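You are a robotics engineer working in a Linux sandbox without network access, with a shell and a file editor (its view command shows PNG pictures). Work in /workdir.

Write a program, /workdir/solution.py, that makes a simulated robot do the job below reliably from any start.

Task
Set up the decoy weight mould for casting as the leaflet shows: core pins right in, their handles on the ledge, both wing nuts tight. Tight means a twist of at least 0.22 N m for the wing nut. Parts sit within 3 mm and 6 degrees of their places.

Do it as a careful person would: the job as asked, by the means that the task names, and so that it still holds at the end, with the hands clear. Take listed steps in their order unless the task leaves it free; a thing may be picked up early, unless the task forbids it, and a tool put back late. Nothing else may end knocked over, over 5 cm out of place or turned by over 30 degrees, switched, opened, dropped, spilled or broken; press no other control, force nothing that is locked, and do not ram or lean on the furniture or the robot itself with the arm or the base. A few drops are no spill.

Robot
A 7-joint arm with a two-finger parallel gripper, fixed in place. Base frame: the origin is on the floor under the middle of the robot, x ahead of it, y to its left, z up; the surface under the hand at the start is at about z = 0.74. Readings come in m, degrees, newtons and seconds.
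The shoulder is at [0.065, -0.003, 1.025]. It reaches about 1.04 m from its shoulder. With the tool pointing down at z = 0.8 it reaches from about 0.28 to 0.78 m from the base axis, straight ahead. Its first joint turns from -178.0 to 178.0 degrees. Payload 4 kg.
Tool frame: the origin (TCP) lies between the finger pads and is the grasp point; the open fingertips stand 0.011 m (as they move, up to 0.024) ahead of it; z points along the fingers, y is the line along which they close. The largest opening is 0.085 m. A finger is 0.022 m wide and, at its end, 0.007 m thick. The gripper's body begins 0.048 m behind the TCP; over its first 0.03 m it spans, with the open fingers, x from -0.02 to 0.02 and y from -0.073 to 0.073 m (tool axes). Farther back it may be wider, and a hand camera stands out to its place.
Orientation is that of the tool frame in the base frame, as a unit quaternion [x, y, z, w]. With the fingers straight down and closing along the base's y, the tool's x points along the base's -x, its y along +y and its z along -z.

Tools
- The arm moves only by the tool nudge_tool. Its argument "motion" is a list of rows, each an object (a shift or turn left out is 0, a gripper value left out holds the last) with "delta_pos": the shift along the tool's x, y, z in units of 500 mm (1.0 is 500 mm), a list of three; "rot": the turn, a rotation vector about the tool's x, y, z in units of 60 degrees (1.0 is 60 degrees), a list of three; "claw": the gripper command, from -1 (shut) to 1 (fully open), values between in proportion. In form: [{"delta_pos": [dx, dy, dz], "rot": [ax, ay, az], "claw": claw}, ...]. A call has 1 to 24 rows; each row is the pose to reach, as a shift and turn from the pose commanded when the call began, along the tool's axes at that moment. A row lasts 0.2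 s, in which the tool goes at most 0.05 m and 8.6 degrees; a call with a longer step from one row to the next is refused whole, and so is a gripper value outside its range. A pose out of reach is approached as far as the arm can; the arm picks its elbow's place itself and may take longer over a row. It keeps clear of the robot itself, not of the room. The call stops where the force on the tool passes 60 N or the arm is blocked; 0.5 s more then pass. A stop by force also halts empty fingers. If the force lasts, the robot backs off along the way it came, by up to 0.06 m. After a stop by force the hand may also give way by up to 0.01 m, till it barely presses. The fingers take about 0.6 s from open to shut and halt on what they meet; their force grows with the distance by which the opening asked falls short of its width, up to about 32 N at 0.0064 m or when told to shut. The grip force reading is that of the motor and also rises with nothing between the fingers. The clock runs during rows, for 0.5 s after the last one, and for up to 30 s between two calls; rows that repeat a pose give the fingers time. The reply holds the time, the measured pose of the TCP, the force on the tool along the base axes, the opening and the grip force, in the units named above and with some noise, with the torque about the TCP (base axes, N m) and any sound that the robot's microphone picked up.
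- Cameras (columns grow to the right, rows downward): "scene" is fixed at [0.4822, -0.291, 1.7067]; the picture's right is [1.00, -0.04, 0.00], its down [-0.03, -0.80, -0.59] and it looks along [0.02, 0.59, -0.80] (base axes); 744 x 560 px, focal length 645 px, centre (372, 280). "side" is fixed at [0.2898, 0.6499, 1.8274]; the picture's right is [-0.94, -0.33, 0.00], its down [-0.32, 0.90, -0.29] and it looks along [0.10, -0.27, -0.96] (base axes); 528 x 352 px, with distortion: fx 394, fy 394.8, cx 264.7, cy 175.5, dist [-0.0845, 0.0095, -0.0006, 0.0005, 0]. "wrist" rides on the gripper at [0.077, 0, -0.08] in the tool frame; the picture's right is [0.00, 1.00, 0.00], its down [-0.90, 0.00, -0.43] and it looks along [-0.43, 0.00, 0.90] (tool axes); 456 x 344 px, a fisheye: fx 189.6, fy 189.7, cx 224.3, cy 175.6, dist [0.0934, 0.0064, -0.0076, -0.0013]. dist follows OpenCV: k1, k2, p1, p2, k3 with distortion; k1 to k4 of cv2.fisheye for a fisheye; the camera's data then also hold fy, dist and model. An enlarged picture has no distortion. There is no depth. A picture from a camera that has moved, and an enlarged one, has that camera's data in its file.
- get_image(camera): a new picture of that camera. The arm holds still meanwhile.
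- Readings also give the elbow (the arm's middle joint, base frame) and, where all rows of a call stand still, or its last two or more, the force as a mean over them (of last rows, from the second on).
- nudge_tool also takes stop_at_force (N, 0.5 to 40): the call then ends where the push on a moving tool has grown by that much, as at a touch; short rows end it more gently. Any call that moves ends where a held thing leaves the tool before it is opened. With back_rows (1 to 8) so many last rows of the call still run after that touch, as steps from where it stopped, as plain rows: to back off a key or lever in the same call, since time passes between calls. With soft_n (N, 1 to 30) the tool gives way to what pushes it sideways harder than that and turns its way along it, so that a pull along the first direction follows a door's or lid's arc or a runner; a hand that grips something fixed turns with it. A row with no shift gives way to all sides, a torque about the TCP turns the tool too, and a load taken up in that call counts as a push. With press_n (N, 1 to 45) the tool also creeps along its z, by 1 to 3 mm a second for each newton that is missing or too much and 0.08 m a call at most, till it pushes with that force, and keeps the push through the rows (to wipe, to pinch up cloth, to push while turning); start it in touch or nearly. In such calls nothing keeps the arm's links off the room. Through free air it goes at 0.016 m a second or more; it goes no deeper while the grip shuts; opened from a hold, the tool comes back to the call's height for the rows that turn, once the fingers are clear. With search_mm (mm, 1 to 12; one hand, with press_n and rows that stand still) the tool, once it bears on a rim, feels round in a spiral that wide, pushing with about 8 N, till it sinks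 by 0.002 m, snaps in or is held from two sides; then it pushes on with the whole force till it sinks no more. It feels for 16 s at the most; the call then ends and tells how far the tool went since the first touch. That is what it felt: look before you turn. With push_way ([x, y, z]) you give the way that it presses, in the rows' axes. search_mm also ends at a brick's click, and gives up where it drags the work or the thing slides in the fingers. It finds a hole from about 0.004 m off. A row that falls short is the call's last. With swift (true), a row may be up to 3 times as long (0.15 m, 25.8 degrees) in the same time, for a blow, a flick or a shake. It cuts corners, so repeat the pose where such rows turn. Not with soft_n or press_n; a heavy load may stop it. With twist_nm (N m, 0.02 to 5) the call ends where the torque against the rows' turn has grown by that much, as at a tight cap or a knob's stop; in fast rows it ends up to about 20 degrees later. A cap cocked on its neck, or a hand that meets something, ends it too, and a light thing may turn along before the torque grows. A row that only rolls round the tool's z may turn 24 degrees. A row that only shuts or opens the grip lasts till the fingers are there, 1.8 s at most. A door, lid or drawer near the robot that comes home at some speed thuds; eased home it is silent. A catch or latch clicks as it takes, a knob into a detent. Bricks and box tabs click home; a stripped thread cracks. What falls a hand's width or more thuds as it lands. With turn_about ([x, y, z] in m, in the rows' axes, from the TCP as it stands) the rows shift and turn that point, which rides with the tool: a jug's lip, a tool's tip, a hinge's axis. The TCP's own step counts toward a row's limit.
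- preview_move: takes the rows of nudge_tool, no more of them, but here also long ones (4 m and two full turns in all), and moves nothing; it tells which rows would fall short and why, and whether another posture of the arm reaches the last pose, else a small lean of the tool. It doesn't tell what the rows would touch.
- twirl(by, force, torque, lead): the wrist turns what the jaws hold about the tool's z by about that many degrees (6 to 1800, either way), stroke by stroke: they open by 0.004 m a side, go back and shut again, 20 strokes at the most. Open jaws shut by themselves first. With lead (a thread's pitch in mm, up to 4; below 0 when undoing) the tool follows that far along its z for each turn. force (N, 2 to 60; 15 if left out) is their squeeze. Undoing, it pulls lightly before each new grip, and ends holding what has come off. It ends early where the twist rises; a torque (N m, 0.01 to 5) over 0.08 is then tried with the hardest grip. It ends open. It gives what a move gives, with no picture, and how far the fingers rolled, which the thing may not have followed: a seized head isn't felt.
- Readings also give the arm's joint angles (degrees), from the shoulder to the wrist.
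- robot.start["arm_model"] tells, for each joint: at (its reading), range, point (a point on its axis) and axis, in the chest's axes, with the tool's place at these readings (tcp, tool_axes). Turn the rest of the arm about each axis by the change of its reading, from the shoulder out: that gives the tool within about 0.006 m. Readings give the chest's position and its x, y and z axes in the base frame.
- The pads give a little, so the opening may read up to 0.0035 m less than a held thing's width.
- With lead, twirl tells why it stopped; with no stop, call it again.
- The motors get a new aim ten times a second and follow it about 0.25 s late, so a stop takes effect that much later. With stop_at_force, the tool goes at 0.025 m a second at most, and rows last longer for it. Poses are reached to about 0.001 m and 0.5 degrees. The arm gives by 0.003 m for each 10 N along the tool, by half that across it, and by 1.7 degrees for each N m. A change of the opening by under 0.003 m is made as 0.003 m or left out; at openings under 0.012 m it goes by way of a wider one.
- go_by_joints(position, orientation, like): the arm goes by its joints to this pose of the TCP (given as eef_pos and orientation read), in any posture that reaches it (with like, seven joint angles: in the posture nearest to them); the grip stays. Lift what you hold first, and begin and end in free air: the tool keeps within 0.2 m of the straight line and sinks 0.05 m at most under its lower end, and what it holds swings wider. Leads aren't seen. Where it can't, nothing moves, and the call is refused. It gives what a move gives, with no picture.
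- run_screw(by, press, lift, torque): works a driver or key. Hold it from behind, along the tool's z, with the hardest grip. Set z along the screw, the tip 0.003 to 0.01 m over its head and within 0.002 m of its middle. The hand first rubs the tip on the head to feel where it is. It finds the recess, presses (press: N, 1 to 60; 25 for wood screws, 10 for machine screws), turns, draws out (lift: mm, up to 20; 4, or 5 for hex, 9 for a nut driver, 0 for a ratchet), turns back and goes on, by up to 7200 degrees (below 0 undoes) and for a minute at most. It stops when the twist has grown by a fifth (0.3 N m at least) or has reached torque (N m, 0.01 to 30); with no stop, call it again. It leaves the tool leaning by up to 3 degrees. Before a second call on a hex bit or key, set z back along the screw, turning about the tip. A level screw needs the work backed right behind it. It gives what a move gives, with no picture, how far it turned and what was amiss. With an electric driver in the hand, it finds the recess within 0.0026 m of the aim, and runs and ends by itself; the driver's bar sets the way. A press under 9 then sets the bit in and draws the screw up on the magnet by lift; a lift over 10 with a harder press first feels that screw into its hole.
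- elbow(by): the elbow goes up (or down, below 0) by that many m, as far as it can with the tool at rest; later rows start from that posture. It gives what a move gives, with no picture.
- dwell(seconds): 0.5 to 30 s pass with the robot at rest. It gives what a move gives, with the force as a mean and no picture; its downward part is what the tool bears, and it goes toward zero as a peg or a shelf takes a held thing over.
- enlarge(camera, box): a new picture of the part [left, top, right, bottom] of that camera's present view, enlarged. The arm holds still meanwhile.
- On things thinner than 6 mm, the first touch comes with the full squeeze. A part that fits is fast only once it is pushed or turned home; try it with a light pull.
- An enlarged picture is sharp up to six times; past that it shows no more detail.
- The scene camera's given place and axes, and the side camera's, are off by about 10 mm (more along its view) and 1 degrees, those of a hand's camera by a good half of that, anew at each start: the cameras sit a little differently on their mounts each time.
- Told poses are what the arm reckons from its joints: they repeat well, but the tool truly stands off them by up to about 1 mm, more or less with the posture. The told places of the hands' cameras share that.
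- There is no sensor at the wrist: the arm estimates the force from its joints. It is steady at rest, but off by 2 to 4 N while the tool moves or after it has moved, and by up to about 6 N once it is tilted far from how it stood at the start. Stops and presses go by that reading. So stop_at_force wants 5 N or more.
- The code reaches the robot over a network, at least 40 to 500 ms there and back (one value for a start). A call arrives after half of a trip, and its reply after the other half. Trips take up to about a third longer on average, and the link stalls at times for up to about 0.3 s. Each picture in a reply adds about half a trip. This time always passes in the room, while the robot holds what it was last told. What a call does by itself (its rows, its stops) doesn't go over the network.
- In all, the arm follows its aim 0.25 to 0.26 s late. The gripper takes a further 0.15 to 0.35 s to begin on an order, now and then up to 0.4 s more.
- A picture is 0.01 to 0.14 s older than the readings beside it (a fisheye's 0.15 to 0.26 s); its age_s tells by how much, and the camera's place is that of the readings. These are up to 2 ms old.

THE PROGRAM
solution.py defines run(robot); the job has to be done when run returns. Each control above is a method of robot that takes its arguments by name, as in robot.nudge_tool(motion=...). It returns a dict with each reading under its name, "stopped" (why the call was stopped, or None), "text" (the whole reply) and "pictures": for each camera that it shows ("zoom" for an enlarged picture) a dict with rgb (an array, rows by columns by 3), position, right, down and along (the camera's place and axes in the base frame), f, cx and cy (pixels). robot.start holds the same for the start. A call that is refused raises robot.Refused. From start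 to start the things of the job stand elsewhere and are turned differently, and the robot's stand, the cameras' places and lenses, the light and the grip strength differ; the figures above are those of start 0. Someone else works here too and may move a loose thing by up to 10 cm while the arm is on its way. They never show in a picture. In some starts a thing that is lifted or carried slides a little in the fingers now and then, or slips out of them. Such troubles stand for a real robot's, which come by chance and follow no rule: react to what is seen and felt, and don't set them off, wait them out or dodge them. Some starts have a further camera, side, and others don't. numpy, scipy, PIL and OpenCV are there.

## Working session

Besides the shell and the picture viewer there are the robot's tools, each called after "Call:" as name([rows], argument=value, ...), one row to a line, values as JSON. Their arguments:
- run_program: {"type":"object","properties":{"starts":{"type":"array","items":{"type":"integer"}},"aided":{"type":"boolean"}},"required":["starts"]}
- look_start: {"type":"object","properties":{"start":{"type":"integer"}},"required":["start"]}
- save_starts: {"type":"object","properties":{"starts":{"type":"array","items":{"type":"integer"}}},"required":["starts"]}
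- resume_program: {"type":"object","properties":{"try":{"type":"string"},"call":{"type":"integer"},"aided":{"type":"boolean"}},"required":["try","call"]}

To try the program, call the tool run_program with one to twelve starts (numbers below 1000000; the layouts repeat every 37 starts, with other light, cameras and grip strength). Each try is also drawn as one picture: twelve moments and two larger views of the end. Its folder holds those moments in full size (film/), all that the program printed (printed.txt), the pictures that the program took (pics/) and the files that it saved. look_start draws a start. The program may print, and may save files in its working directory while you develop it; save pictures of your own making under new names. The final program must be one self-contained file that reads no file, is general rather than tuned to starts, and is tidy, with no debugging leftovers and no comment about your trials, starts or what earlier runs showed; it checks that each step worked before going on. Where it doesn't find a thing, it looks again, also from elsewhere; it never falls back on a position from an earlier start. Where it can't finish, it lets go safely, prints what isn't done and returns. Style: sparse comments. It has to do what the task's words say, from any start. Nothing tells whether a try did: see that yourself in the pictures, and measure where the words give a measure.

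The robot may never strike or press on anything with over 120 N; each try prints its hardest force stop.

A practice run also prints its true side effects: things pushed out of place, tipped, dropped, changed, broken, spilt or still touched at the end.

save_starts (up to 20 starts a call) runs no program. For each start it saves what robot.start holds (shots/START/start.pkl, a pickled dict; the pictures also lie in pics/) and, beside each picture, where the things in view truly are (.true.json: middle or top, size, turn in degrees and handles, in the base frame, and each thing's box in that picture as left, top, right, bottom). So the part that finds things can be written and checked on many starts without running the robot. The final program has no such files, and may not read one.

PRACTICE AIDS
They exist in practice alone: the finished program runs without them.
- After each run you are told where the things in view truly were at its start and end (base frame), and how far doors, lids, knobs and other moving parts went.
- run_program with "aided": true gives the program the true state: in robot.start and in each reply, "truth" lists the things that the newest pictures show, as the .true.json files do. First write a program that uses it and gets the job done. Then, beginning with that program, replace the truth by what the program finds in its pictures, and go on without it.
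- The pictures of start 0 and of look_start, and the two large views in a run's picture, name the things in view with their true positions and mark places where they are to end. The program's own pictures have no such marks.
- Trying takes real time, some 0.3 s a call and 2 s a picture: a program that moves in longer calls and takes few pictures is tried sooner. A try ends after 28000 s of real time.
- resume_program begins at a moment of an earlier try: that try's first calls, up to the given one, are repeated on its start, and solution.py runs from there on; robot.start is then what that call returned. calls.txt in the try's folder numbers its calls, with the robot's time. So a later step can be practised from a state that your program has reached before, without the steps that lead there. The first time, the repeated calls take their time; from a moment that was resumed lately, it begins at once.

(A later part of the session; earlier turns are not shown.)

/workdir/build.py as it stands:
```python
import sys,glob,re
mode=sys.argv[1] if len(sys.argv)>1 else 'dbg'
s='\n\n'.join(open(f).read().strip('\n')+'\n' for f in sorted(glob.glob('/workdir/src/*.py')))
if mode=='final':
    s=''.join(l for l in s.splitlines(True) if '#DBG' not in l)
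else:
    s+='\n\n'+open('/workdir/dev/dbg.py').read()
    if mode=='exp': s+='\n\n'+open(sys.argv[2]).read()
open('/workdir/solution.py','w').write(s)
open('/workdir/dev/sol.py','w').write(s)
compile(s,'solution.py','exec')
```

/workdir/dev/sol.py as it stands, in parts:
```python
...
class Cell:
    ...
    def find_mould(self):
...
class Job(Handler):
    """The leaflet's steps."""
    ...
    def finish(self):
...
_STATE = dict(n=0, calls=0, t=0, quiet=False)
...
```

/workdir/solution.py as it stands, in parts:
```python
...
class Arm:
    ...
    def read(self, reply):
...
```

Call:
run_program(starts=[21,58,95,206,243], aided=true)

```text
start 21: the program ran to its end; ended at 293 s after 132 calls; force stops 0; side effects: none; picture: runs/055_start21/film.png
truly, at the start (base frame, m): guide pin middle [0.374, 0.58, 0.76], turned -50.0 degrees; guide pin middle [0.411, 0.34, 0.753], turned 41.0 degrees; core pin middle [0.189, 0.534, 0.748], turned 39.0 degrees; pouring cup middle [0.272, 0.678, 0.755], turned 125.0 degrees; core pin middle [0.349, 0.452, 0.748], turned 175.0 degrees; pouring cup middle [0.471, 0.449, 0.755], turned -27.0 degrees; core pin middle [0.237, 0.363, 0.748], turned 85.0 degrees; pouring cup middle [0.282, 0.515, 0.755], turned 150.0 degrees; core pin middle [0.36, 0.234, 0.748], turned -66.0 degrees; pouring cup middle [0.442, 0.181, 0.755], turned 67.0 degrees; mould top middle [0.852, 0.054, 0.751], turned -36.0 degrees; brass collar middle [0.733, 0.226, 0.744], turned -145.0 degrees; brass collar middle [0.58, 0.047, 0.744], turned 126.0 degrees; wing nut middle [0.69, 0.147, 0.75], turned -88.0 degrees; wing nut middle [0.589, -0.031, 0.75], turned -8.0 degrees
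truly, at the end (base frame, m): guide pin middle [0.498, 0.343, 0.766], turned -80.0 degrees; guide pin middle [0.577, 0.224, 0.766], turned 95.0 degrees; core pin middle [0.189, 0.534, 0.748], turned 39.0 degrees; pouring cup middle [0.272, 0.678, 0.755], turned 125.0 degrees; core pin middle [0.349, 0.452, 0.748], turned 175.0 degrees; pouring cup middle [0.471, 0.449, 0.755], turned -27.0 degrees; core pin middle [0.237, 0.363, 0.748], turned 85.0 degrees; pouring cup middle [0.282, 0.515, 0.755], turned 150.0 degrees; core pin middle [0.36, 0.234, 0.748], turned -66.0 degrees; pouring cup middle [0.442, 0.181, 0.755], turned 67.0 degrees; mould top middle [0.852, 0.054, 0.751], turned -36.0 degrees; brass collar middle [0.733, 0.226, 0.744], turned -145.0 degrees; brass collar middle [0.58, 0.047, 0.744], turned 126.0 degrees; wing nut middle [0.69, 0.147, 0.75], turned -88.0 degrees; wing nut middle [0.589, -0.031, 0.75], turned -8.0 degrees; decoy weight mould leaflet middle [0.777, 0.415, 0.873], turned -56.0 degrees
pins done

start 58: the program ran to its end; ended at 298 s after 135 calls; force stops 0; side effects: none; picture: runs/055_start58/film.png
truly, at the start (base frame, m): guide pin middle [0.374, 0.58, 0.76], turned -50.0 degrees; guide pin middle [0.411, 0.34, 0.753], turned 41.0 degrees; core pin middle [0.189, 0.534, 0.748], turned 39.0 degrees; pouring cup middle [0.272, 0.678, 0.755], turned 125.0 degrees; core pin middle [0.349, 0.452, 0.748], turned 175.0 degrees; pouring cup middle [0.471, 0.449, 0.755], turned -27.0 degrees; core pin middle [0.237, 0.363, 0.748], turned 85.0 degrees; pouring cup middle [0.282, 0.515, 0.755], turned 150.0 degrees; core pin middle [0.36, 0.234, 0.748], turned -66.0 degrees; pouring cup middle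 [0.442, 0.181, 0.755], turned 67.0 degrees; mould top middle [0.852, 0.054, 0.751], turned -36.0 degrees; brass collar middle [0.733, 0.226, 0.744], turned -145.0 degrees; brass collar middle [0.58, 0.047, 0.744], turned 126.0 degrees; wing nut middle [0.69, 0.147, 0.75], turned -88.0 degrees; wing nut middle [0.589, -0.031, 0.75], turned -8.0 degrees; pin block middle [0.423, 0.556, 0.746], turned -50.0 degrees
truly, at the end (base frame, m): guide pin middle [0.498, 0.342, 0.766], turned -82.0 degrees; guide pin middle [0.577, 0.224, 0.766], turned -32.0 degrees; core pin middle [0.189, 0.534, 0.748], turned 39.0 degrees; pouring cup middle [0.272, 0.678, 0.755], turned 125.0 degrees; core pin middle [0.349, 0.452, 0.748], turned 175.0 degrees; pouring cup middle [0.471, 0.449, 0.755], turned -27.0 degrees; core pin middle [0.237, 0.363, 0.748], turned 85.0 degrees; pouring cup middle [0.282, 0.515, 0.755], turned 150.0 degrees; core pin middle [0.36, 0.234, 0.748], turned -66.0 degrees; pouring cup middle [0.442, 0.181, 0.755], turned 67.0 degrees; mould top middle [0.852, 0.054, 0.751], turned -36.0 degrees; brass collar middle [0.733, 0.226, 0.744], turned -145.0 degrees; brass collar middle [0.58, 0.047, 0.744], turned 126.0 degrees; wing nut middle [0.69, 0.147, 0.75], turned -88.0 degrees; wing nut middle [0.589, -0.031, 0.75], turned -8.0 degrees; decoy weight mould leaflet middle [0.777, 0.415, 0.873], turned -56.0 degrees
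pins done

start 95: the program ran to its end; ended at 275 s after 125 calls; force stops 0; side effects: none; picture: runs/055_start95/film.png
truly, at the start (base frame, m): guide pin middle [0.374, 0.58, 0.76], turned -50.0 degrees; guide pin middle [0.411, 0.34, 0.753], turned 41.0 degrees; core pin middle [0.189, 0.534, 0.748], turned 39.0 degrees; pouring cup middle [0.272, 0.678, 0.755], turned 125.0 degrees; core pin middle [0.349, 0.452, 0.748], turned 175.0 degrees; pouring cup middle [0.471, 0.449, 0.755], turned -27.0 degrees; core pin middle [0.237, 0.363, 0.748], turned 85.0 degrees; pouring cup middle [0.282, 0.515, 0.755], turned 150.0 degrees; core pin middle [0.36, 0.234, 0.748], turned -66.0 degrees; pouring cup middle [0.442, 0.181, 0.755], turned 67.0 degrees; mould top middle [0.852, 0.054, 0.751], turned -36.0 degrees; brass collar middle [0.733, 0.226, 0.744], turned -145.0 degrees; brass collar middle [0.58, 0.047, 0.744], turned 126.0 degrees; wing nut middle [0.69, 0.147, 0.75], turned -88.0 degrees; wing nut middle [0.589, -0.031, 0.75], turned -8.0 degrees
truly, at the end (base frame, m): guide pin middle [0.498, 0.343, 0.766], turned -80.0 degrees; guide pin middle [0.577, 0.224, 0.766], turned -26.0 degrees; core pin middle [0.189, 0.534, 0.748], turned 39.0 degrees; pouring cup middle [0.272, 0.678, 0.755], turned 125.0 degrees; core pin middle [0.349, 0.452, 0.748], turned 175.0 degrees; pouring cup middle [0.471, 0.449, 0.755], turned -27.0 degrees; core pin middle [0.237, 0.363, 0.748], turned 85.0 degrees; pouring cup middle [0.282, 0.515, 0.755], turned 150.0 degrees; core pin middle [0.36, 0.234, 0.748], turned -66.0 degrees; pouring cup middle [0.442, 0.181, 0.755], turned 67.0 degrees; mould top middle [0.852, 0.054,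 0.751], turned -36.0 degrees; brass collar middle [0.733, 0.226, 0.744], turned -145.0 degrees; brass collar middle [0.58, 0.047, 0.744], turned 126.0 degrees; wing nut middle [0.69, 0.147, 0.75], turned -88.0 degrees; wing nut middle [0.589, -0.031, 0.75], turned -8.0 degrees; decoy weight mould leaflet middle [0.777, 0.415, 0.873], turned -56.0 degrees
pins done

start 206: the program ran to its end; ended at 256 s after 126 calls; force stops 0; side effects: none; picture: runs/055_start206/film.png
truly, at the start (base frame, m): guide pin middle [0.374, 0.58, 0.76], turned -50.0 degrees; guide pin middle [0.411, 0.34, 0.753], turned 41.0 degrees; core pin middle [0.189, 0.534, 0.748], turned 39.0 degrees; pouring cup middle [0.272, 0.678, 0.755], turned 125.0 degrees; core pin middle [0.349, 0.452, 0.748], turned 175.0 degrees; pouring cup middle [0.471, 0.449, 0.755], turned -27.0 degrees; core pin middle [0.237, 0.363, 0.748], turned 85.0 degrees; pouring cup middle [0.282, 0.515, 0.755], turned 150.0 degrees; core pin middle [0.36, 0.234, 0.748], turned -66.0 degrees; pouring cup middle [0.442, 0.181, 0.755], turned 67.0 degrees; mould top middle [0.852, 0.054, 0.751], turned -36.0 degrees; brass collar middle [0.733, 0.226, 0.744], turned -145.0 degrees; brass collar middle [0.58, 0.047, 0.744], turned 126.0 degrees; wing nut middle [0.69, 0.147, 0.75], turned -88.0 degrees; wing nut middle [0.589, -0.031, 0.75], turned -8.0 degrees; pin block middle [0.423, 0.556, 0.746], turned -50.0 degrees
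truly, at the end (base frame, m): guide pin middle [0.498, 0.342, 0.766], turned -80.0 degrees; guide pin middle [0.577, 0.224, 0.766], turned -6.0 degrees; core pin middle [0.189, 0.534, 0.748], turned 39.0 degrees; pouring cup middle [0.272, 0.678, 0.755], turned 125.0 degrees; core pin middle [0.349, 0.452, 0.748], turned 175.0 degrees; pouring cup middle [0.471, 0.449, 0.755], turned -27.0 degrees; core pin middle [0.237, 0.363, 0.748], turned 85.0 degrees; pouring cup middle [0.282, 0.515, 0.755], turned 150.0 degrees; core pin middle [0.36, 0.234, 0.748], turned -66.0 degrees; pouring cup middle [0.442, 0.181, 0.755], turned 67.0 degrees; mould top middle [0.852, 0.054, 0.751], turned -36.0 degrees; brass collar middle [0.733, 0.226, 0.744], turned -145.0 degrees; brass collar middle [0.58, 0.047, 0.744], turned 126.0 degrees; wing nut middle [0.69, 0.147, 0.75], turned -88.0 degrees; wing nut middle [0.589, -0.031, 0.75], turned -8.0 degrees; decoy weight mould leaflet middle [0.777, 0.415, 0.873], turned -56.0 degrees
pins done

start 243: the program ran to its end; ended at 280 s after 130 calls; force stops 0; side effects: none; picture: runs/055_start243/film.png
truly, at the start (base frame, m): guide pin middle [0.374, 0.58, 0.76], turned -50.0 degrees; guide pin middle [0.411, 0.339, 0.753], turned 41.0 degrees; core pin middle [0.189, 0.534, 0.748], turned 39.0 degrees; pouring cup middle [0.272, 0.678, 0.755], turned 125.0 degrees; core pin middle [0.349, 0.452, 0.748], turned 175.0 degrees; pouring cup middle [0.471, 0.449, 0.755], turned -27.0 degrees; core pin middle [0.237, 0.363, 0.748], turned 85.0 degrees; pouring cup middle [0.283, 0.515, 0.755], turned 150.0 degrees; core pin middle [0.36, 0.234, 0.748], turned -66.0 degrees; pouring cup middle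 [0.442, 0.181, 0.755], turned 67.0 degrees; mould top middle [0.852, 0.054, 0.751], turned -36.0 degrees; brass collar middle [0.734, 0.226, 0.744], turned -145.0 degrees; brass collar middle [0.58, 0.047, 0.744], turned 126.0 degrees; wing nut middle [0.69, 0.146, 0.75], turned -88.0 degrees; wing nut middle [0.589, -0.031, 0.75], turned -8.0 degrees; pin block middle [0.423, 0.556, 0.746], turned -50.0 degrees
truly, at the end (base frame, m): guide pin middle [0.498, 0.343, 0.766], turned -80.0 degrees; guide pin middle [0.577, 0.224, 0.766], turned 94.0 degrees; core pin middle [0.189, 0.534, 0.748], turned 39.0 degrees; pouring cup middle [0.272, 0.678, 0.755], turned 125.0 degrees; core pin middle [0.349, 0.452, 0.748], turned 175.0 degrees; pouring cup middle [0.471, 0.449, 0.755], turned -27.0 degrees; core pin middle [0.237, 0.363, 0.748], turned 85.0 degrees; pouring cup middle [0.283, 0.515, 0.755], turned 150.0 degrees; core pin middle [0.36, 0.234, 0.748], turned -66.0 degrees; pouring cup middle [0.442, 0.181, 0.755], turned 67.0 degrees; mould top middle [0.852, 0.054, 0.751], turned -36.0 degrees; brass collar middle [0.734, 0.226, 0.744], turned -145.0 degrees; brass collar middle [0.58, 0.047, 0.744], turned 126.0 degrees; wing nut middle [0.69, 0.146, 0.75], turned -88.0 degrees; wing nut middle [0.589, -0.031, 0.75], turned -8.0 degrees; decoy weight mould leaflet middle [0.777, 0.415, 0.873], turned -56.0 degrees
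pins done
```

```bash
cd /workdir; cp -r src /tmp/src_bak13; python3 build.py final; cp solution.py /tmp/final_v3.py; wc -l solution.py; grep -cE "dbg|_STATE|_tick|truth|open\(|pickle|DBG" solution.py; awk 'length>120' solution.py | wc -l; python3 -m pyflakes solution.py 2>&1 | head; python3 -c "import ast;ast.parse(open('solution.py').read());import solution;print('ok')"; diff /tmp/final_v2.py solution.py; ls runs shots | sed -n 's/.*start//p;/^[0-9]*$/p' | sort -n | uniq | tr '\n' ' '
```

```text
2022 solution.py
0
0
python3.13: No module named pyflakes
ok
528a529
>     screws = lattice(0.119 * PAIR, [-0.061, 0.033], [-0.0165])
530c531
<                      + [arc([x, y, -0.0165], 0.00435, 12) for x in 0.119 * PAIR for y in (-0.061, 0.033)]
---
>                      + [arc(screw, 0.00435, 12) for screw in screws]
542a544,548
>     def trim(self):
>         """The screws and the lettering on its plate."""
>         heads = [cone(0.004, 0.004, -0.018, z, at) for *at, z in self.screws]
>         return [solid.at(self.pose) for solid in heads + [box(0.016, 0.003, -0.018, -0.018, (0.086, -0.05))]]
> 
1016a1023,1026
>     def at_mould(self, points):
>         """Which of the points are over the mould or close beside it."""
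>         return self.base.solids[0].distance(self.base.pose.local(points) * [1, 1, 0] - 0.02 * EZ) < 0.02
> 
1019,1020c1029,1030
<         places = self.base.pose.local([pose.p for pose in poses])
<         return (self.base.solids[0].distance(places * [1, 1, 0] - 0.02 * EZ) < 0.02) | (places[:, 1] < -0.23)
---
>         places = np.array([pose.p for pose in poses])
>         return self.at_mould(places) | (self.base.pose.local(places)[:, 1] < -0.23)
1225a1236
>         maps['grey'][view.covered(self.base.trim(), 0.003)] = 0
1287a1299,1308
>     def shiny(self, view, wood):
>         """The pixels of the mould's plate and ledge that are too bright for their dark paint."""
>         plate, bar, ledge, *studs = self.base.shape()
>         others = [solid for thing in self.things if thing.done and thing is not self.base for solid in thing.shape()]
>         dark = view.covered([plate, ledge], 0.004) & ~view.covered([bar, *studs, *self.base.trim(), *others], 0.002)
>         light = tones(view)[..., 0]
>         if min(dark.sum(), wood.sum()) < 500:
>             return False
>         return dark & (light > max(np.median(light[dark]) + 0.3, np.median(light[wood]) - 0.15))
> 
1291c1312
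<         On the mould, steel shows only as a change from a view before.
---
>         On the mould, steel shows only as a shine on the dark plate, or as a change from a view before.
1298,1299c1319,1322
<             mask = np.where(mould, before is not None and changed(view, before, self.base.pose.p[2]), mask)
<         known = [self.leaflet] + [t for t in self.things if not t.done and (steel or not isinstance(t, Block))]
---
>             new = before is not None and changed(view, before, self.base.pose.p[2])
>             mask = np.where(mould, mask & self.shiny(view, maps['wood'] > 0.5) | new, mask)
>         unsure = [t for t in self.loose(kind) if t.score <= CERTAIN and self.at_mould(t.middle())]
>         known = [self.leaflet] + [t for t in self.loose(Thing) if t not in unsure and (steel or type(t) is not Block)]
1550,1552c1573,1576
<             on_mould = point is None
<             point = self.base.pose.p if on_mould else point
<             view = self.overview() if on_mould else self.view(point, 0.25 if point is near else 0.3, 0.15)
---
>             if point is None:
>                 point, view, before = self.base.pose.p, self.overview(), self.before
>             else:
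>                 view, before = self.view(point, 0.25 if point is near else 0.3, 0.15), None
1556d1579
<             before = self.before if on_mould else None
1558c1581
<             if patch is not None and on_mould and kind.colour == 'steel':
---
>             if patch is not None and kind.colour == 'steel' and self.at_mould(patch.mean(0)):
 0 1 2 3 4 5 6 7 8 9 10 11 12 13 14 15 16 17 18 19 20 21 22 23 24 25 26 27 28 29 37 41 46 54 58 80 81 84 85 86 88 95 113 116 119 126 127 130 132 148 149 151 156 161 166 169 193 194 198 200 206 222 225 227 228 229 230 231 232 235 240 243 272 296 297 298 299 300 301 302 303 304 305 306 307 308 309 310 311 312 313 314 315 333 334 335 336 337 338 339 340 341 342 343 344 345 346 347 348 349 350 351 352 375 378 379 380 382 383 384 389 
```

Call:
run_program(starts=[30,31,32,33,34,35,36,280,500,781])

```text
start 30: the program ran to its end; ended at 987 s after 497 calls; force stops 0; side effects: none; picture: runs/056_start30/film.png
truly, at the start (base frame, m): guide pin middle [0.379, 0.518, 0.76], turned -34.0 degrees; guide pin middle [0.462, 0.461, 0.76], turned -34.0 degrees; core pin middle [0.196, 0.449, 0.748], turned 105.0 degrees; pouring cup middle [0.489, 0.09, 0.755], turned 40.0 degrees; core pin middle [0.219, 0.375, 0.748], turned -38.0 degrees; pouring cup middle [0.693, 0.307, 0.755], turned -117.0 degrees; core pin middle [0.279, 0.287, 0.748], turned -38.0 degrees; pouring cup middle [0.542, 0.379, 0.755], turned -49.0 degrees; core pin middle [0.356, 0.251, 0.748], turned 123.0 degrees; pouring cup middle [0.238, 0.556, 0.755], turned -174.0 degrees; mould top middle [0.8, 0.008, 0.751], turned 85.0 degrees; brass collar middle [0.624, -0.021, 0.744], turned -134.0 degrees; brass collar middle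 [0.716, 0.129, 0.744], turned -129.0 degrees; wing nut middle [0.608, 0.038, 0.75], turned 26.0 degrees; wing nut middle [0.717, -0.103, 0.75], turned 25.0 degrees; pin block middle [0.433, 0.508, 0.746], turned -34.0 degrees
truly, at the end (base frame, m): guide pin middle [0.612, 0.188, 0.766], turned -78.0 degrees; core pin middle [0.594, 0.201, 0.766], turned -45.0 degrees; pouring cup middle [0.584, 0.236, 0.794], turned -8.0 degrees; core pin middle [0.571, 0.224, 0.766], turned -46.0 degrees; pouring cup middle [0.562, 0.259, 0.794], turned -141.0 degrees; core pin middle [0.549, 0.247, 0.766], turned -46.0 degrees; pouring cup middle [0.538, 0.282, 0.794], turned -79.0 degrees; core pin middle [0.526, 0.269, 0.766], turned -46.0 degrees; pouring cup middle [0.606, 0.214, 0.794], turned 82.0 degrees; mould top middle [0.572, 0.248, 0.777], turned 135.0 degrees; brass collar middle [0.638, 0.183, 0.792], turned -119.0 degrees; brass collar middle [0.508, 0.313, 0.792], turned -114.0 degrees; wing nut middle [0.508, 0.313, 0.806], turned 132.0 degrees; wing nut middle [0.638, 0.182, 0.806], turned 88.0 degrees; decoy weight mould leaflet middle [0.754, 0.453, 0.873], turned -46.0 degrees; pin block middle [0.433, 0.507, 0.746], turned -34.0 degrees
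The mould is set up.

start 31: the program ran to its end; ended at 963 s after 477 calls; force stops 0; side effects: none; picture: runs/056_start31/film.png
truly, at the start (base frame, m): guide pin middle [0.303, 0.585, 0.76], turned -45.0 degrees; guide pin middle [0.373, 0.515, 0.76], turned -45.0 degrees; core pin middle [0.118, 0.606, 0.748], turned 116.0 degrees; pouring cup middle [0.274, 0.675, 0.755], turned 17.0 degrees; core pin middle [0.267, 0.501, 0.748], turned -56.0 degrees; pouring cup middle [0.186, 0.671, 0.755], turned 48.0 degrees; core pin middle [0.261, 0.418, 0.748], turned -60.0 degrees; pouring cup middle [0.458, 0.571, 0.755], turned 118.0 degrees; core pin middle [0.331, 0.366, 0.748], turned -36.0 degrees; pouring cup middle [0.395, 0.268, 0.755], turned 66.0 degrees; mould top middle [0.789, 0.193, 0.751], turned -49.0 degrees; brass collar middle [0.55, 0.448, 0.744], turned 109.0 degrees; brass collar middle [0.702, 0.13, 0.744], turned 34.0 degrees; wing nut middle [0.458, 0.234, 0.75], turned -152.0 degrees; wing nut middle [0.649, -0.006, 0.75], turned -7.0 degrees; pin block middle [0.354, 0.566, 0.746], turned -45.0 degrees
truly, at the end (base frame, m): guide pin middle [0.577, 0.294, 0.766], turned -90.0 degrees; core pin middle [0.559, 0.307, 0.766], turned -44.0 degrees; pouring cup middle [0.548, 0.342, 0.794], turned -98.0 degrees; core pin middle [0.536, 0.33, 0.766], turned -45.0 degrees; pouring cup middle [0.571, 0.32, 0.794], turned -53.0 degrees; core pin middle [0.513, 0.353, 0.766], turned -45.0 degrees; pouring cup middle [0.526, 0.365, 0.794], turned 84.0 degrees; core pin middle [0.491, 0.376, 0.766], turned -46.0 degrees; pouring cup middle [0.503, 0.388, 0.794], turned 22.0 degrees; mould top middle [0.537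, 0.354, 0.777], turned -45.0 degrees; brass collar middle [0.473, 0.419, 0.792], turned 109.0 degrees; brass collar middle [0.603, 0.289, 0.792], turned 51.0 degrees; wing nut middle [0.472, 0.419, 0.806], turned -42.0 degrees; wing nut middle [0.602, 0.288, 0.806], turned 108.0 degrees; decoy weight mould leaflet middle [0.672, 0.582, 0.873], turned -38.0 degrees; pin block middle [0.354, 0.566, 0.746], turned -45.0 degrees
The mould is set up.

start 32: the program ran to its end; ended at 1076 s after 484 calls; force stops 0; side effects: none; picture: runs/056_start32/film.png
truly, at the start (base frame, m): guide pin middle [0.338, 0.621, 0.76], turned -45.0 degrees; guide pin middle [0.414, 0.502, 0.756], turned -179.0 degrees; core pin middle [0.265, 0.574, 0.748], turned -35.0 degrees; pouring cup middle [0.171, 0.666, 0.755], turned 52.0 degrees; core pin middle [0.34, 0.456, 0.748], turned -39.0 degrees; pouring cup middle [0.448, 0.489, 0.751], turned 56.0 degrees; core pin middle [0.265, 0.494, 0.748], turned -32.0 degrees; pouring cup middle [0.503, 0.624, 0.755], turned -88.0 degrees; core pin middle [0.411, 0.341, 0.748], turned -124.0 degrees; pouring cup middle [0.472, 0.663, 0.755], turned -126.0 degrees; mould top middle [0.726, 0.038, 0.751], turned 40.0 degrees; brass collar middle [0.617, 0.178, 0.744], turned -75.0 degrees; brass collar middle [0.527, 0.192, 0.744], turned -179.0 degrees; wing nut middle [0.459, 0.206, 0.75], turned -95.0 degrees; wing nut middle [0.539, 0.121, 0.75], turned -78.0 degrees
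truly, at the end (base frame, m): guide pin middle [0.612, 0.33, 0.766], turned -75.0 degrees; core pin middle [0.594, 0.343, 0.766], turned -45.0 degrees; pouring cup middle [0.584, 0.378, 0.794], turned -53.0 degrees; core pin middle [0.549, 0.388, 0.766], turned -46.0 degrees; pouring cup middle [0.607, 0.355, 0.794], turned -74.0 degrees; core pin middle [0.571, 0.365, 0.766], turned -46.0 degrees; pouring cup middle [0.539, 0.423, 0.794], turned -148.0 degrees; core pin middle [0.526, 0.411, 0.766], turned -46.0 degrees; pouring cup middle [0.561, 0.401, 0.794], turned 144.0 degrees; mould top middle [0.573, 0.389, 0.777], turned -45.0 degrees; brass collar middle [0.638, 0.324, 0.792], turned -60.0 degrees; brass collar middle [0.508, 0.455, 0.792], turned -150.0 degrees; wing nut middle [0.508, 0.454, 0.806], turned -68.0 degrees; wing nut middle [0.638, 0.324, 0.806], turned -75.0 degrees; decoy weight mould leaflet middle [0.665, 0.66, 0.873], turned -46.0 degrees; pin block middle [0.389, 0.601, 0.746], turned -45.0 degrees
The mould is set up.

start 33: the program ran to its end; ended at 891 s after 477 calls; force stops 0; side effects: none; picture: runs/056_start33/film.png
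truly, at the start (base frame, m): guide pin middle [0.584, 0.129, 0.76], turned -81.0 degrees; guide pin middle [0.599, 0.031, 0.76], turned -81.0 degrees; core pin middle [0.338, 0.17, 0.748], turned -53.0 degrees; pouring cup middle [0.366, -0.234, 0.755], turned -153.0 degrees; core pin middle [0.444, 0.123, 0.748], turned -123.0 degrees; pouring cup middle [0.414, -0.164, 0.755], turned -105.0 degrees; core pin middle [0.477, 0.038, 0.748], turned -97.0 degrees; pouring cup middle [0.611, -0.088, 0.755], turned 51.0 degrees; core pin middle [0.448, -0.076, 0.748], turned -71.0 degrees; pouring cup middle [0.611, -0.158, 0.755], turned 73.0 degrees; mould top middle [0.663, -0.525, 0.751], turned 160.0 degrees; brass collar middle [0.597, -0.403, 0.744], turned -3.0 degrees; brass collar middle [0.632, -0.293, 0.744], turned 170.0 degrees; wing nut middle [0.405, -0.489, 0.75], turned 16.0 degrees; wing nut middle [0.31, -0.598, 0.75], turned 128.0 degrees; pin block middle [0.613, 0.083, 0.746], turned -81.0 degrees
truly, at the end (base frame, m): guide pin middle [0.516, -0.3, 0.766], turned -122.0 degrees; core pin middle [0.512, -0.278, 0.766], turned -90.0 degrees; pouring cup middle [0.529, -0.246, 0.794], turned 162.0 degrees; core pin middle [0.512, -0.246, 0.766], turned -90.0 degrees; pouring cup middle [0.53, -0.214, 0.794], turned -144.0 degrees; core pin middle [0.512, -0.214, 0.766], turned -90.0 degrees; pouring cup middle [0.53, -0.278, 0.794], turned -9.0 degrees; core pin middle [0.512, -0.182, 0.766], turned -91.0 degrees; pouring cup middle [0.53, -0.182, 0.794], turned 58.0 degrees; mould top middle [0.529, -0.23, 0.777], turned 90.0 degrees; brass collar middle [0.53, -0.322, 0.792], turned -4.0 degrees; brass collar middle [0.529, -0.138,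 0.792], turned -174.0 degrees; wing nut middle [0.53, -0.138, 0.806], turned 77.0 degrees; wing nut middle [0.53, -0.322, 0.806], turned -134.0 degrees; decoy weight mould leaflet middle [0.819, -0.131, 0.873], turned -91.0 degrees; pin block middle [0.613, 0.083, 0.746], turned -81.0 degrees
The mould is set up.

start 34: the program ran to its end; ended at 913 s after 493 calls; force stops 0; side effects: none; picture: runs/056_start34/film.png
truly, at the start (base frame, m): guide pin middle [0.518, 0.133, 0.76], turned -87.0 degrees; guide pin middle [0.415, -0.134, 0.756], turned -164.0 degrees; core pin middle [0.406, 0.29, 0.748], turned 89.0 degrees; pouring cup middle [0.559, 0.3, 0.755], turned -37.0 degrees; core pin middle [0.383, 0.115, 0.748], turned -99.0 degrees; pouring cup middle [0.494, 0.219, 0.755], turned -18.0 degrees; core pin middle [0.389, 0.051, 0.748], turned -92.0 degrees; pouring cup middle [0.713, 0.136, 0.755], turned -123.0 degrees; core pin middle [0.399, -0.041, 0.748], turned -163.0 degrees; pouring cup middle [0.329, -0.05, 0.755], turned -63.0 degrees; mould top middle [0.662, -0.488, 0.751], turned 12.0 degrees; brass collar middle [0.328, -0.157, 0.744], turned 20.0 degrees; brass collar middle [0.366, -0.29, 0.744], turned 155.0 degrees; wing nut middle [0.322, -0.447, 0.75], turned 96.0 degrees; wing nut middle [0.421, -0.406, 0.75], turned 12.0 degrees
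truly, at the end (base frame, m): guide pin middle [0.516, -0.25, 0.766], turned -132.0 degrees; core pin middle [0.513, -0.228, 0.766], turned -90.0 degrees; pouring cup middle [0.53, -0.228, 0.794], turned -142.0 degrees; core pin middle [0.512, -0.164, 0.766], turned -90.0 degrees; pouring cup middle [0.53, -0.196, 0.794], turned -143.0 degrees; core pin middle [0.512, -0.196, 0.766], turned -90.0 degrees; pouring cup middle [0.53, -0.164, 0.794], turned 146.0 degrees; core pin middle [0.512, -0.132, 0.766], turned -90.0 degrees; pouring cup middle [0.53, -0.132, 0.794], turned -78.0 degrees; mould top middle [0.529, -0.18, 0.777], turned -90.0 degrees; brass collar middle [0.53, -0.087, 0.792], turned 30.0 degrees; brass collar middle [0.53, -0.272, 0.792], turned 169.0 degrees; wing nut middle [0.53, -0.272, 0.806], turned -131.0 degrees; wing nut middle [0.53, -0.088, 0.806], turned 74.0 degrees; decoy weight mould leaflet middle [0.802, -0.194, 0.873], turned -79.0 degrees; pin block middle [0.542, 0.084, 0.746], turned -87.0 degrees
The mould is set up.

start 35: the program ran to its end; ended at 947 s after 501 calls; force stops 0; side effects: none; picture: runs/056_start35/film.png
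truly, at the start (base frame, m): guide pin middle [0.311, 0.714, 0.756], turned 144.0 degrees; guide pin middle [0.405, 0.521, 0.76], turned -26.0 degrees; core pin middle [0.16, 0.572, 0.748], turned 78.0 degrees; pouring cup middle [0.316, 0.503, 0.751], turned 136.0 degrees; core pin middle [0.218, 0.501, 0.748], turned -67.0 degrees; pouring cup middle [0.367, 0.271, 0.755], turned 10.0 degrees; core pin middle [0.224, 0.397, 0.748], turned -72.0 degrees; pouring cup middle [0.205, 0.697, 0.755], turned 145.0 degrees; core pin middle [0.311, 0.403, 0.748], turned -52.0 degrees; pouring cup middle [0.402, 0.687, 0.755], turned -15.0 degrees; mould top middle [0.787, 0.223, 0.751], turned -140.0 degrees; brass collar middle [0.701, 0.317, 0.744], turned 101.0 degrees; brass collar middle [0.377, 0.338, 0.744], turned -5.0 degrees; wing nut middle [0.55, 0.133, 0.75], turned -152.0 degrees; wing nut middle [0.399, 0.19, 0.75], turned 150.0 degrees; pin block middle [0.37, 0.562, 0.746], turned -26.0 degrees
truly, at the end (base frame, m): guide pin middle [0.577, 0.294, 0.766], turned 99.0 degrees; guide pin middle [0.498, 0.413, 0.766], turned -55.0 degrees; core pin middle [0.559, 0.307, 0.766], turned -45.0 degrees; pouring cup middle [0.572, 0.32, 0.794], turned -178.0 degrees; core pin middle [0.536, 0.33, 0.766], turned -45.0 degrees; pouring cup middle [0.504, 0.388, 0.794], turned -18.0 degrees; core pin middle [0.514, 0.353, 0.766], turned -46.0 degrees; pouring cup middle [0.549, 0.343, 0.794], turned 38.0 degrees; core pin middle [0.491, 0.376, 0.766], turned -46.0 degrees; pouring cup middle [0.526, 0.366, 0.794], turned -96.0 degrees; mould top middle [0.538, 0.354, 0.777], turned 135.0 degrees; brass collar middle [0.603, 0.289, 0.792], turned 101.0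 degrees; brass collar middle [0.473, 0.419, 0.792], turned -2.0 degrees; wing nut middle [0.602, 0.288, 0.806], turned -70.0 degrees; wing nut middle [0.472, 0.419, 0.806], turned -51.0 degrees; decoy weight mould leaflet middle [0.687, 0.534, 0.873], turned -43.0 degrees
The mould is set up.

start 36: the program ran to its end; ended at 1398 s after 793 calls; force stops 0; side effects: none; picture: runs/056_start36/film.png
truly, at the start (base frame, m): guide pin middle [0.198, 0.576, 0.756], turned -146.0 degrees; guide pin middle [0.339, 0.535, 0.76], turned -55.0 degrees; core pin middle [0.158, 0.517, 0.748], turned -51.0 degrees; pouring cup middle [0.429, 0.449, 0.755], turned -47.0 degrees; core pin middle [0.237, 0.473, 0.748], turned -29.0 degrees; pouring cup middle [0.109, 0.531, 0.755], turned -29.0 degrees; core pin middle [0.295, 0.378, 0.748], turned -20.0 degrees; pouring cup middle [0.204, 0.665, 0.755], turned 47.0 degrees; core pin middle [0.408, 0.331, 0.748], turned -137.0 degrees; pouring cup middle [0.407, 0.265, 0.755], turned 78.0 degrees; mould top middle [0.889, 0.193, 0.751], turned -27.0 degrees; brass collar middle [0.556, 0.066, 0.744], turned 160.0 degrees; brass collar middle [0.593, 0.015, 0.744], turned 95.0 degrees; wing nut middle [0.456, 0.2, 0.75], turned -45.0 degrees; wing nut middle [0.71, 0.11, 0.75], turned 0.0 degrees; pin block middle [0.329, 0.588, 0.746], turned -55.0 degrees
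truly, at the end (base frame, m): guide pin middle [0.577, 0.294, 0.766], turned 169.0 degrees; guide pin middle [0.498, 0.413, 0.766], turned -86.0 degrees; core pin middle [0.158, 0.517, 0.748], turned -51.0 degrees; pouring cup middle [0.45, 0.512, 0.755], turned 54.0 degrees; core pin middle [0.237, 0.473, 0.748], turned -29.0 degrees; pouring cup middle [0.109, 0.531, 0.755], turned -29.0 degrees; core pin middle [0.295, 0.378, 0.748], turned -20.0 degrees; pouring cup middle [0.204, 0.665, 0.755], turned 47.0 degrees; core pin middle [0.408, 0.331, 0.748], turned -137.0 degrees; pouring cup middle [0.51, 0.211, 0.755], turned 72.0 degrees; mould top middle [0.889, 0.193, 0.751], turned -27.0 degrees; brass collar middle [0.556, 0.066, 0.744], turned 160.0 degrees; brass collar middle [0.593, 0.015, 0.744], turned 95.0 degrees; wing nut middle [0.456, 0.2, 0.75], turned -45.0 degrees; wing nut middle [0.71, 0.11, 0.75], turned 0.0 degrees; pin block middle [0.329, 0.588, 0.746], turned -55.0 degrees
Stopped, as a core pin could not be taken. Not fitted: core pin, core pin, core pin, core pin, mould top, brass collar, brass collar, wing nut, wing nut, pouring cup, pouring cup, pouring cup, pouring cup.

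start 280: the program ran to its end; ended at 1127 s after 590 calls; force stops 0; side effects: none; picture: runs/056_start280/film.png
truly, at the start (base frame, m): guide pin middle [0.374, 0.58, 0.76], turned -50.0 degrees; guide pin middle [0.411, 0.339, 0.753], turned 41.0 degrees; core pin middle [0.189, 0.534, 0.748], turned 39.0 degrees; pouring cup middle [0.272, 0.678, 0.755], turned 125.0 degrees; core pin middle [0.349, 0.452, 0.748], turned 175.0 degrees; pouring cup middle [0.471, 0.449, 0.755], turned -27.0 degrees; core pin middle [0.237, 0.363, 0.748], turned 85.0 degrees; pouring cup middle [0.283, 0.515, 0.755], turned 150.0 degrees; core pin middle [0.36, 0.234, 0.748], turned -66.0 degrees; pouring cup middle [0.442, 0.181, 0.755], turned 67.0 degrees; mould top middle [0.852, 0.054, 0.751], turned -36.0 degrees; brass collar middle [0.734, 0.226, 0.744], turned -145.0 degrees; brass collar middle [0.58, 0.047, 0.744], turned 126.0 degrees; wing nut middle [0.69, 0.146, 0.75], turned -88.0 degrees; wing nut middle [0.589, -0.031, 0.75], turned -8.0 degrees
truly, at the end (base frame, m): guide pin middle [0.577, 0.224, 0.766], turned 100.0 degrees; core pin middle [0.56, 0.237, 0.766], turned -44.0 degrees; pouring cup middle [0.549, 0.272, 0.794], turned 21.0 degrees; core pin middle [0.537, 0.26, 0.766], turned -45.0 degrees; pouring cup middle [0.504, 0.317, 0.794], turned -67.0 degrees; core pin middle [0.513, 0.282, 0.766], turned -46.0 degrees; pouring cup middle [0.526, 0.295, 0.794], turned 60.0 degrees; core pin middle [0.492, 0.305, 0.766], turned -45.0 degrees; pouring cup middle [0.571, 0.25, 0.794], turned 6.0 degrees; mould top middle [0.538, 0.283, 0.777], turned -45.0 degrees; brass collar middle [0.473, 0.348, 0.792],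 turned -100.0 degrees; brass collar middle [0.603, 0.218, 0.792], turned 141.0 degrees; wing nut middle [0.472, 0.348, 0.806], turned -29.0 degrees; wing nut middle [0.602, 0.218, 0.806], turned 118.0 degrees; decoy weight mould leaflet middle [0.777, 0.415, 0.873], turned -56.0 degrees; pin block middle [0.423, 0.556, 0.746], turned -50.0 degrees
The mould is set up.

start 500: the program ran to its end; ended at 1064 s after 533 calls; force stops 0; side effects: none; picture: runs/056_start500/film.png
truly, at the start (base frame, m): guide pin middle [0.335, 0.569, 0.76], turned -52.0 degrees; guide pin middle [0.396, 0.49, 0.76], turned -52.0 degrees; core pin middle [0.19, 0.439, 0.748], turned -31.0 degrees; pouring cup middle [0.242, 0.507, 0.755], turned -48.0 degrees; core pin middle [0.191, 0.379, 0.748], turned -46.0 degrees; pouring cup middle [0.151, 0.491, 0.755], turned -145.0 degrees; core pin middle [0.284, 0.441, 0.748], turned -21.0 degrees; pouring cup middle [0.201, 0.608, 0.755], turned -6.0 degrees; core pin middle [0.397, 0.189, 0.748], turned -4.0 degrees; pouring cup middle [0.269, 0.281, 0.755], turned 167.0 degrees; mould top middle [0.893, 0.102, 0.751], turned 35.0 degrees; brass collar middle [0.559, 0.388, 0.744], turned -68.0 degrees; brass collar middle [0.763, 0.116, 0.744], turned -144.0 degrees; wing nut middle [0.499, 0.067, 0.75], turned 37.0 degrees; wing nut middle [0.691, -0.11, 0.75], turned -156.0 degrees; pin block middle [0.383, 0.543, 0.746], turned -52.0 degrees
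truly, at the end (base frame, m): guide pin middle [0.577, 0.224, 0.766], turned -82.0 degrees; guide pin middle [0.498, 0.342, 0.766], turned -83.0 degrees; core pin middle [0.56, 0.237, 0.766], turned -44.0 degrees; pouring cup middle [0.571, 0.25, 0.794], turned -150.0 degrees; core pin middle [0.537, 0.26, 0.766], turned -45.0 degrees; pouring cup middle [0.526, 0.295, 0.794], turned 111.0 degrees; core pin middle [0.514, 0.283, 0.766], turned -46.0 degrees; pouring cup middle [0.549, 0.272, 0.794], turned -97.0 degrees; core pin middle [0.491, 0.304, 0.766], turned -45.0 degrees; pouring cup middle [0.503, 0.317, 0.794], turned 96.0 degrees; mould top middle [0.538, 0.283, 0.777], turned -45.0 degrees; brass collar middle [0.473, 0.349, 0.792], turned -67.0 degrees; brass collar middle [0.603, 0.218, 0.792], turned -144.0 degrees; wing nut middle [0.472, 0.348, 0.806], turned 132.0 degrees; wing nut middle [0.602, 0.218, 0.806], turned -68.0 degrees; decoy weight mould leaflet middle [0.678, 0.535, 0.873], turned -39.0 degrees
The mould is set up.

start 781: the program ran to its end; ended at 1222 s after 578 calls; force stops 0; side effects: none; picture: runs/056_start781/film.png
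truly, at the start (base frame, m): guide pin middle [0.338, 0.479, 0.76], turned -45.0 degrees; guide pin middle [0.409, 0.409, 0.76], turned -45.0 degrees; core pin middle [0.194, 0.389, 0.748], turned 170.0 degrees; pouring cup middle [0.264, 0.439, 0.755], turned 141.0 degrees; core pin middle [0.243, 0.327, 0.748], turned -42.0 degrees; pouring cup middle [0.568, 0.366, 0.755], turned -18.0 degrees; core pin middle [0.293, 0.294, 0.748], turned -49.0 degrees; pouring cup middle [0.247, 0.571, 0.755], turned -67.0 degrees; core pin middle [0.363, 0.223, 0.748], turned -15.0 degrees; pouring cup middle [0.485, 0.581, 0.755], turned -119.0 degrees; mould top middle [0.884, 0.036, 0.751], turned 33.0 degrees; brass collar middle [0.621, -0.115, 0.744], turned 51.0 degrees; brass collar middle [0.421, 0.18, 0.744], turned 93.0 degrees; wing nut middle [0.566, 0.045, 0.75], turned -25.0 degrees; wing nut middle [0.779, 0.08, 0.75], turned 81.0 degrees; pin block middle [0.389, 0.46, 0.746], turned -45.0 degrees
truly, at the end (base frame, m): guide pin middle [0.612, 0.189, 0.766], turned -16.0 degrees; core pin middle [0.594, 0.202, 0.766], turned -45.0 degrees; pouring cup middle [0.585, 0.237, 0.794], turned 39.0 degrees; core pin middle [0.572, 0.224, 0.766], turned -45.0 degrees; pouring cup middle [0.539, 0.283, 0.794], turned -33.0 degrees; core pin middle [0.549, 0.247, 0.766], turned -45.0 degrees; pouring cup middle [0.607, 0.214, 0.794], turned -175.0 degrees; core pin middle [0.526, 0.269, 0.766], turned -45.0 degrees; pouring cup middle [0.562, 0.261, 0.794], turned 151.0 degrees; mould top middle [0.573, 0.249, 0.777], turned -45.0 degrees; brass collar middle [0.638, 0.183, 0.792], turned 82.0 degrees; brass collar middle [0.508, 0.313, 0.792], turned 94.0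 degrees; wing nut middle [0.508, 0.313, 0.806], turned 118.0 degrees; wing nut middle [0.638, 0.182, 0.806], turned 73.0 degrees; decoy weight mould leaflet middle [0.789, 0.448, 0.873], turned -46.0 degrees; pin block middle [0.389, 0.46, 0.746], turned -45.0 degrees
The mould is set up.
```

View /workdir/runs/056_start36/film.png

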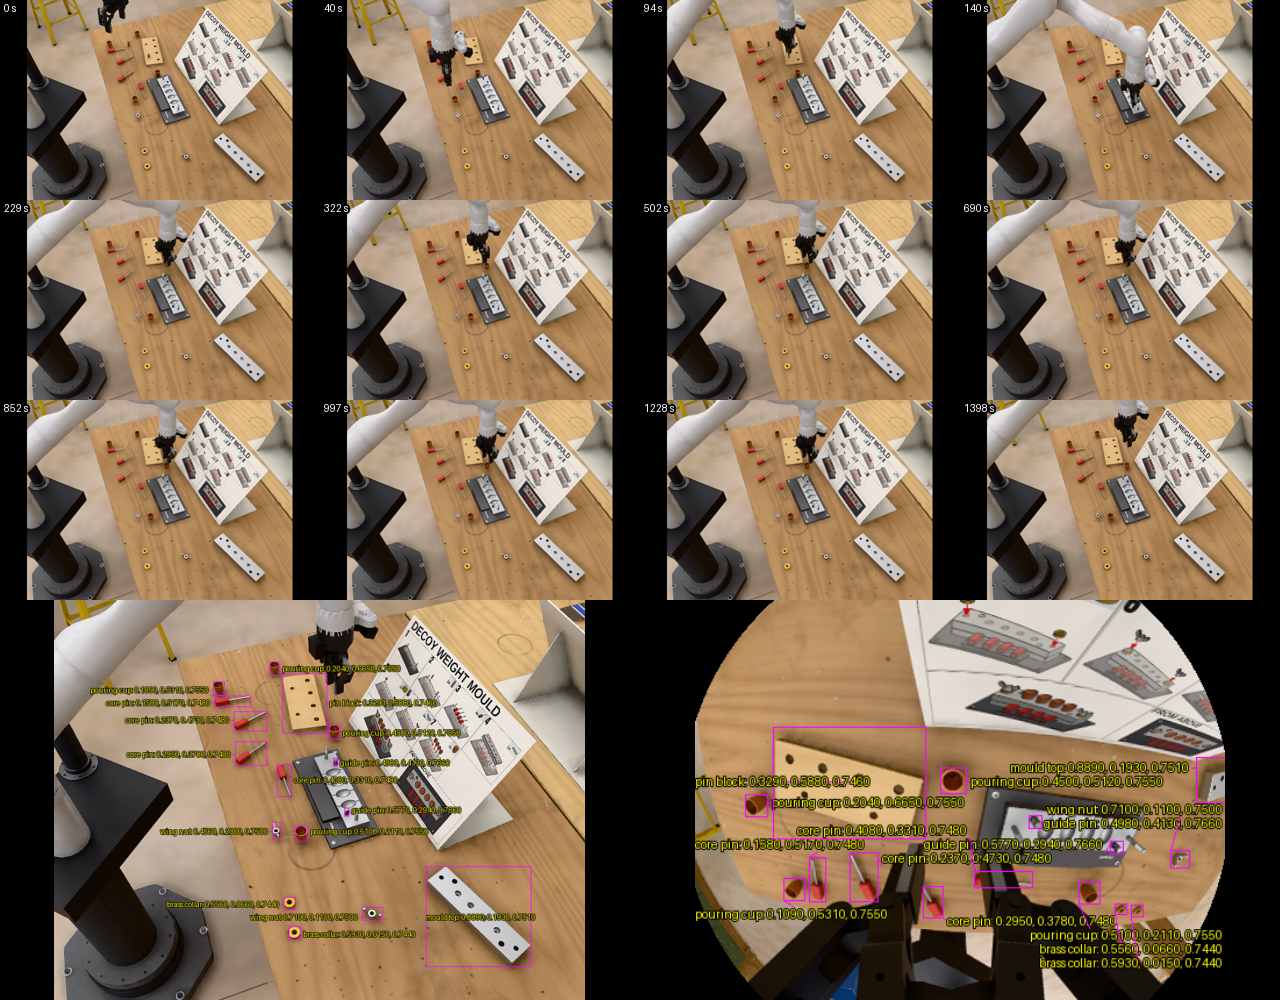

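```bash
cd /workdir; wc -l runs/056_start36/calls.txt; sed -n '170,215p' runs/056_start36/calls.txt | cut -c1-200; ls runs/056_start36/pics | sed -n '100,140p' | grep png | tr '\n' ' '
```

```text
793 runs/056_start36/calls.txt
170 335.5 s nudge_tool
171 336.5 s nudge_tool
172 338.3 s nudge_tool
173 339.9 s nudge_tool
174 342.2 s nudge_tool
175 342.3 s enlarge
176 348.0 s nudge_tool
177 348.1 s enlarge
178 351.1 s nudge_tool
179 351.2 s enlarge
180 352.5 s nudge_tool
181 354.2 s nudge_tool
182 355.8 s nudge_tool
183 357.4 s nudge_tool
184 358.9 s nudge_tool
185 361.2 s nudge_tool
186 362.8 s nudge_tool
187 364.4 s nudge_tool
188 366.6 s nudge_tool
189 366.7 s enlarge
190 366.8 s enlarge
191 367.0 s enlarge
192 369.1 s nudge_tool
193 369.2 s enlarge
194 375.0 s nudge_tool
195 375.1 s enlarge
196 378.4 s nudge_tool
197 378.4 s enlarge
198 379.7 s nudge_tool
199 381.4 s nudge_tool
200 383.0 s nudge_tool
201 384.6 s nudge_tool
202 386.1 s nudge_tool
203 388.1 s nudge_tool
204 389.1 s nudge_tool
205 390.7 s nudge_tool
206 392.3 s nudge_tool
207 394.5 s nudge_tool
208 394.6 s enlarge
209 400.9 s nudge_tool
210 401.0 s enlarge
211 404.3 s nudge_tool
212 404.4 s enlarge
213 405.7 s nudge_tool
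214 407.4 s nudge_tool
215 409.2 s nudge_tool
196_zoom.png 198_zoom.png 210_zoom.png 212_zoom.png 214_zoom.png 225_zoom.png 226_zoom.png 227_zoom.png 229_zoom.png 231_zoom.png 234_zoom.png 245_zoom.png 248_zoom.png 250_zoom.png 261_zoom.png 264_zoom.png 266_zoom.png 276_zoom.png 279_zoom.png 281_zoom.png 291_zoom.png 
```

```bash
cd /workdir; cat > /tmp/exp36.py <<'E'
def run(robot):
    _STATE['budget'] = 170
    job = Job(robot)
    try:
        job.find_mould()
        job.finish()
    except (Trouble, robot.Refused, SystemError) as t:
        print('Stopped', t)
E
python3 build.py exp /tmp/exp36.py
```

```text
(no output)
```

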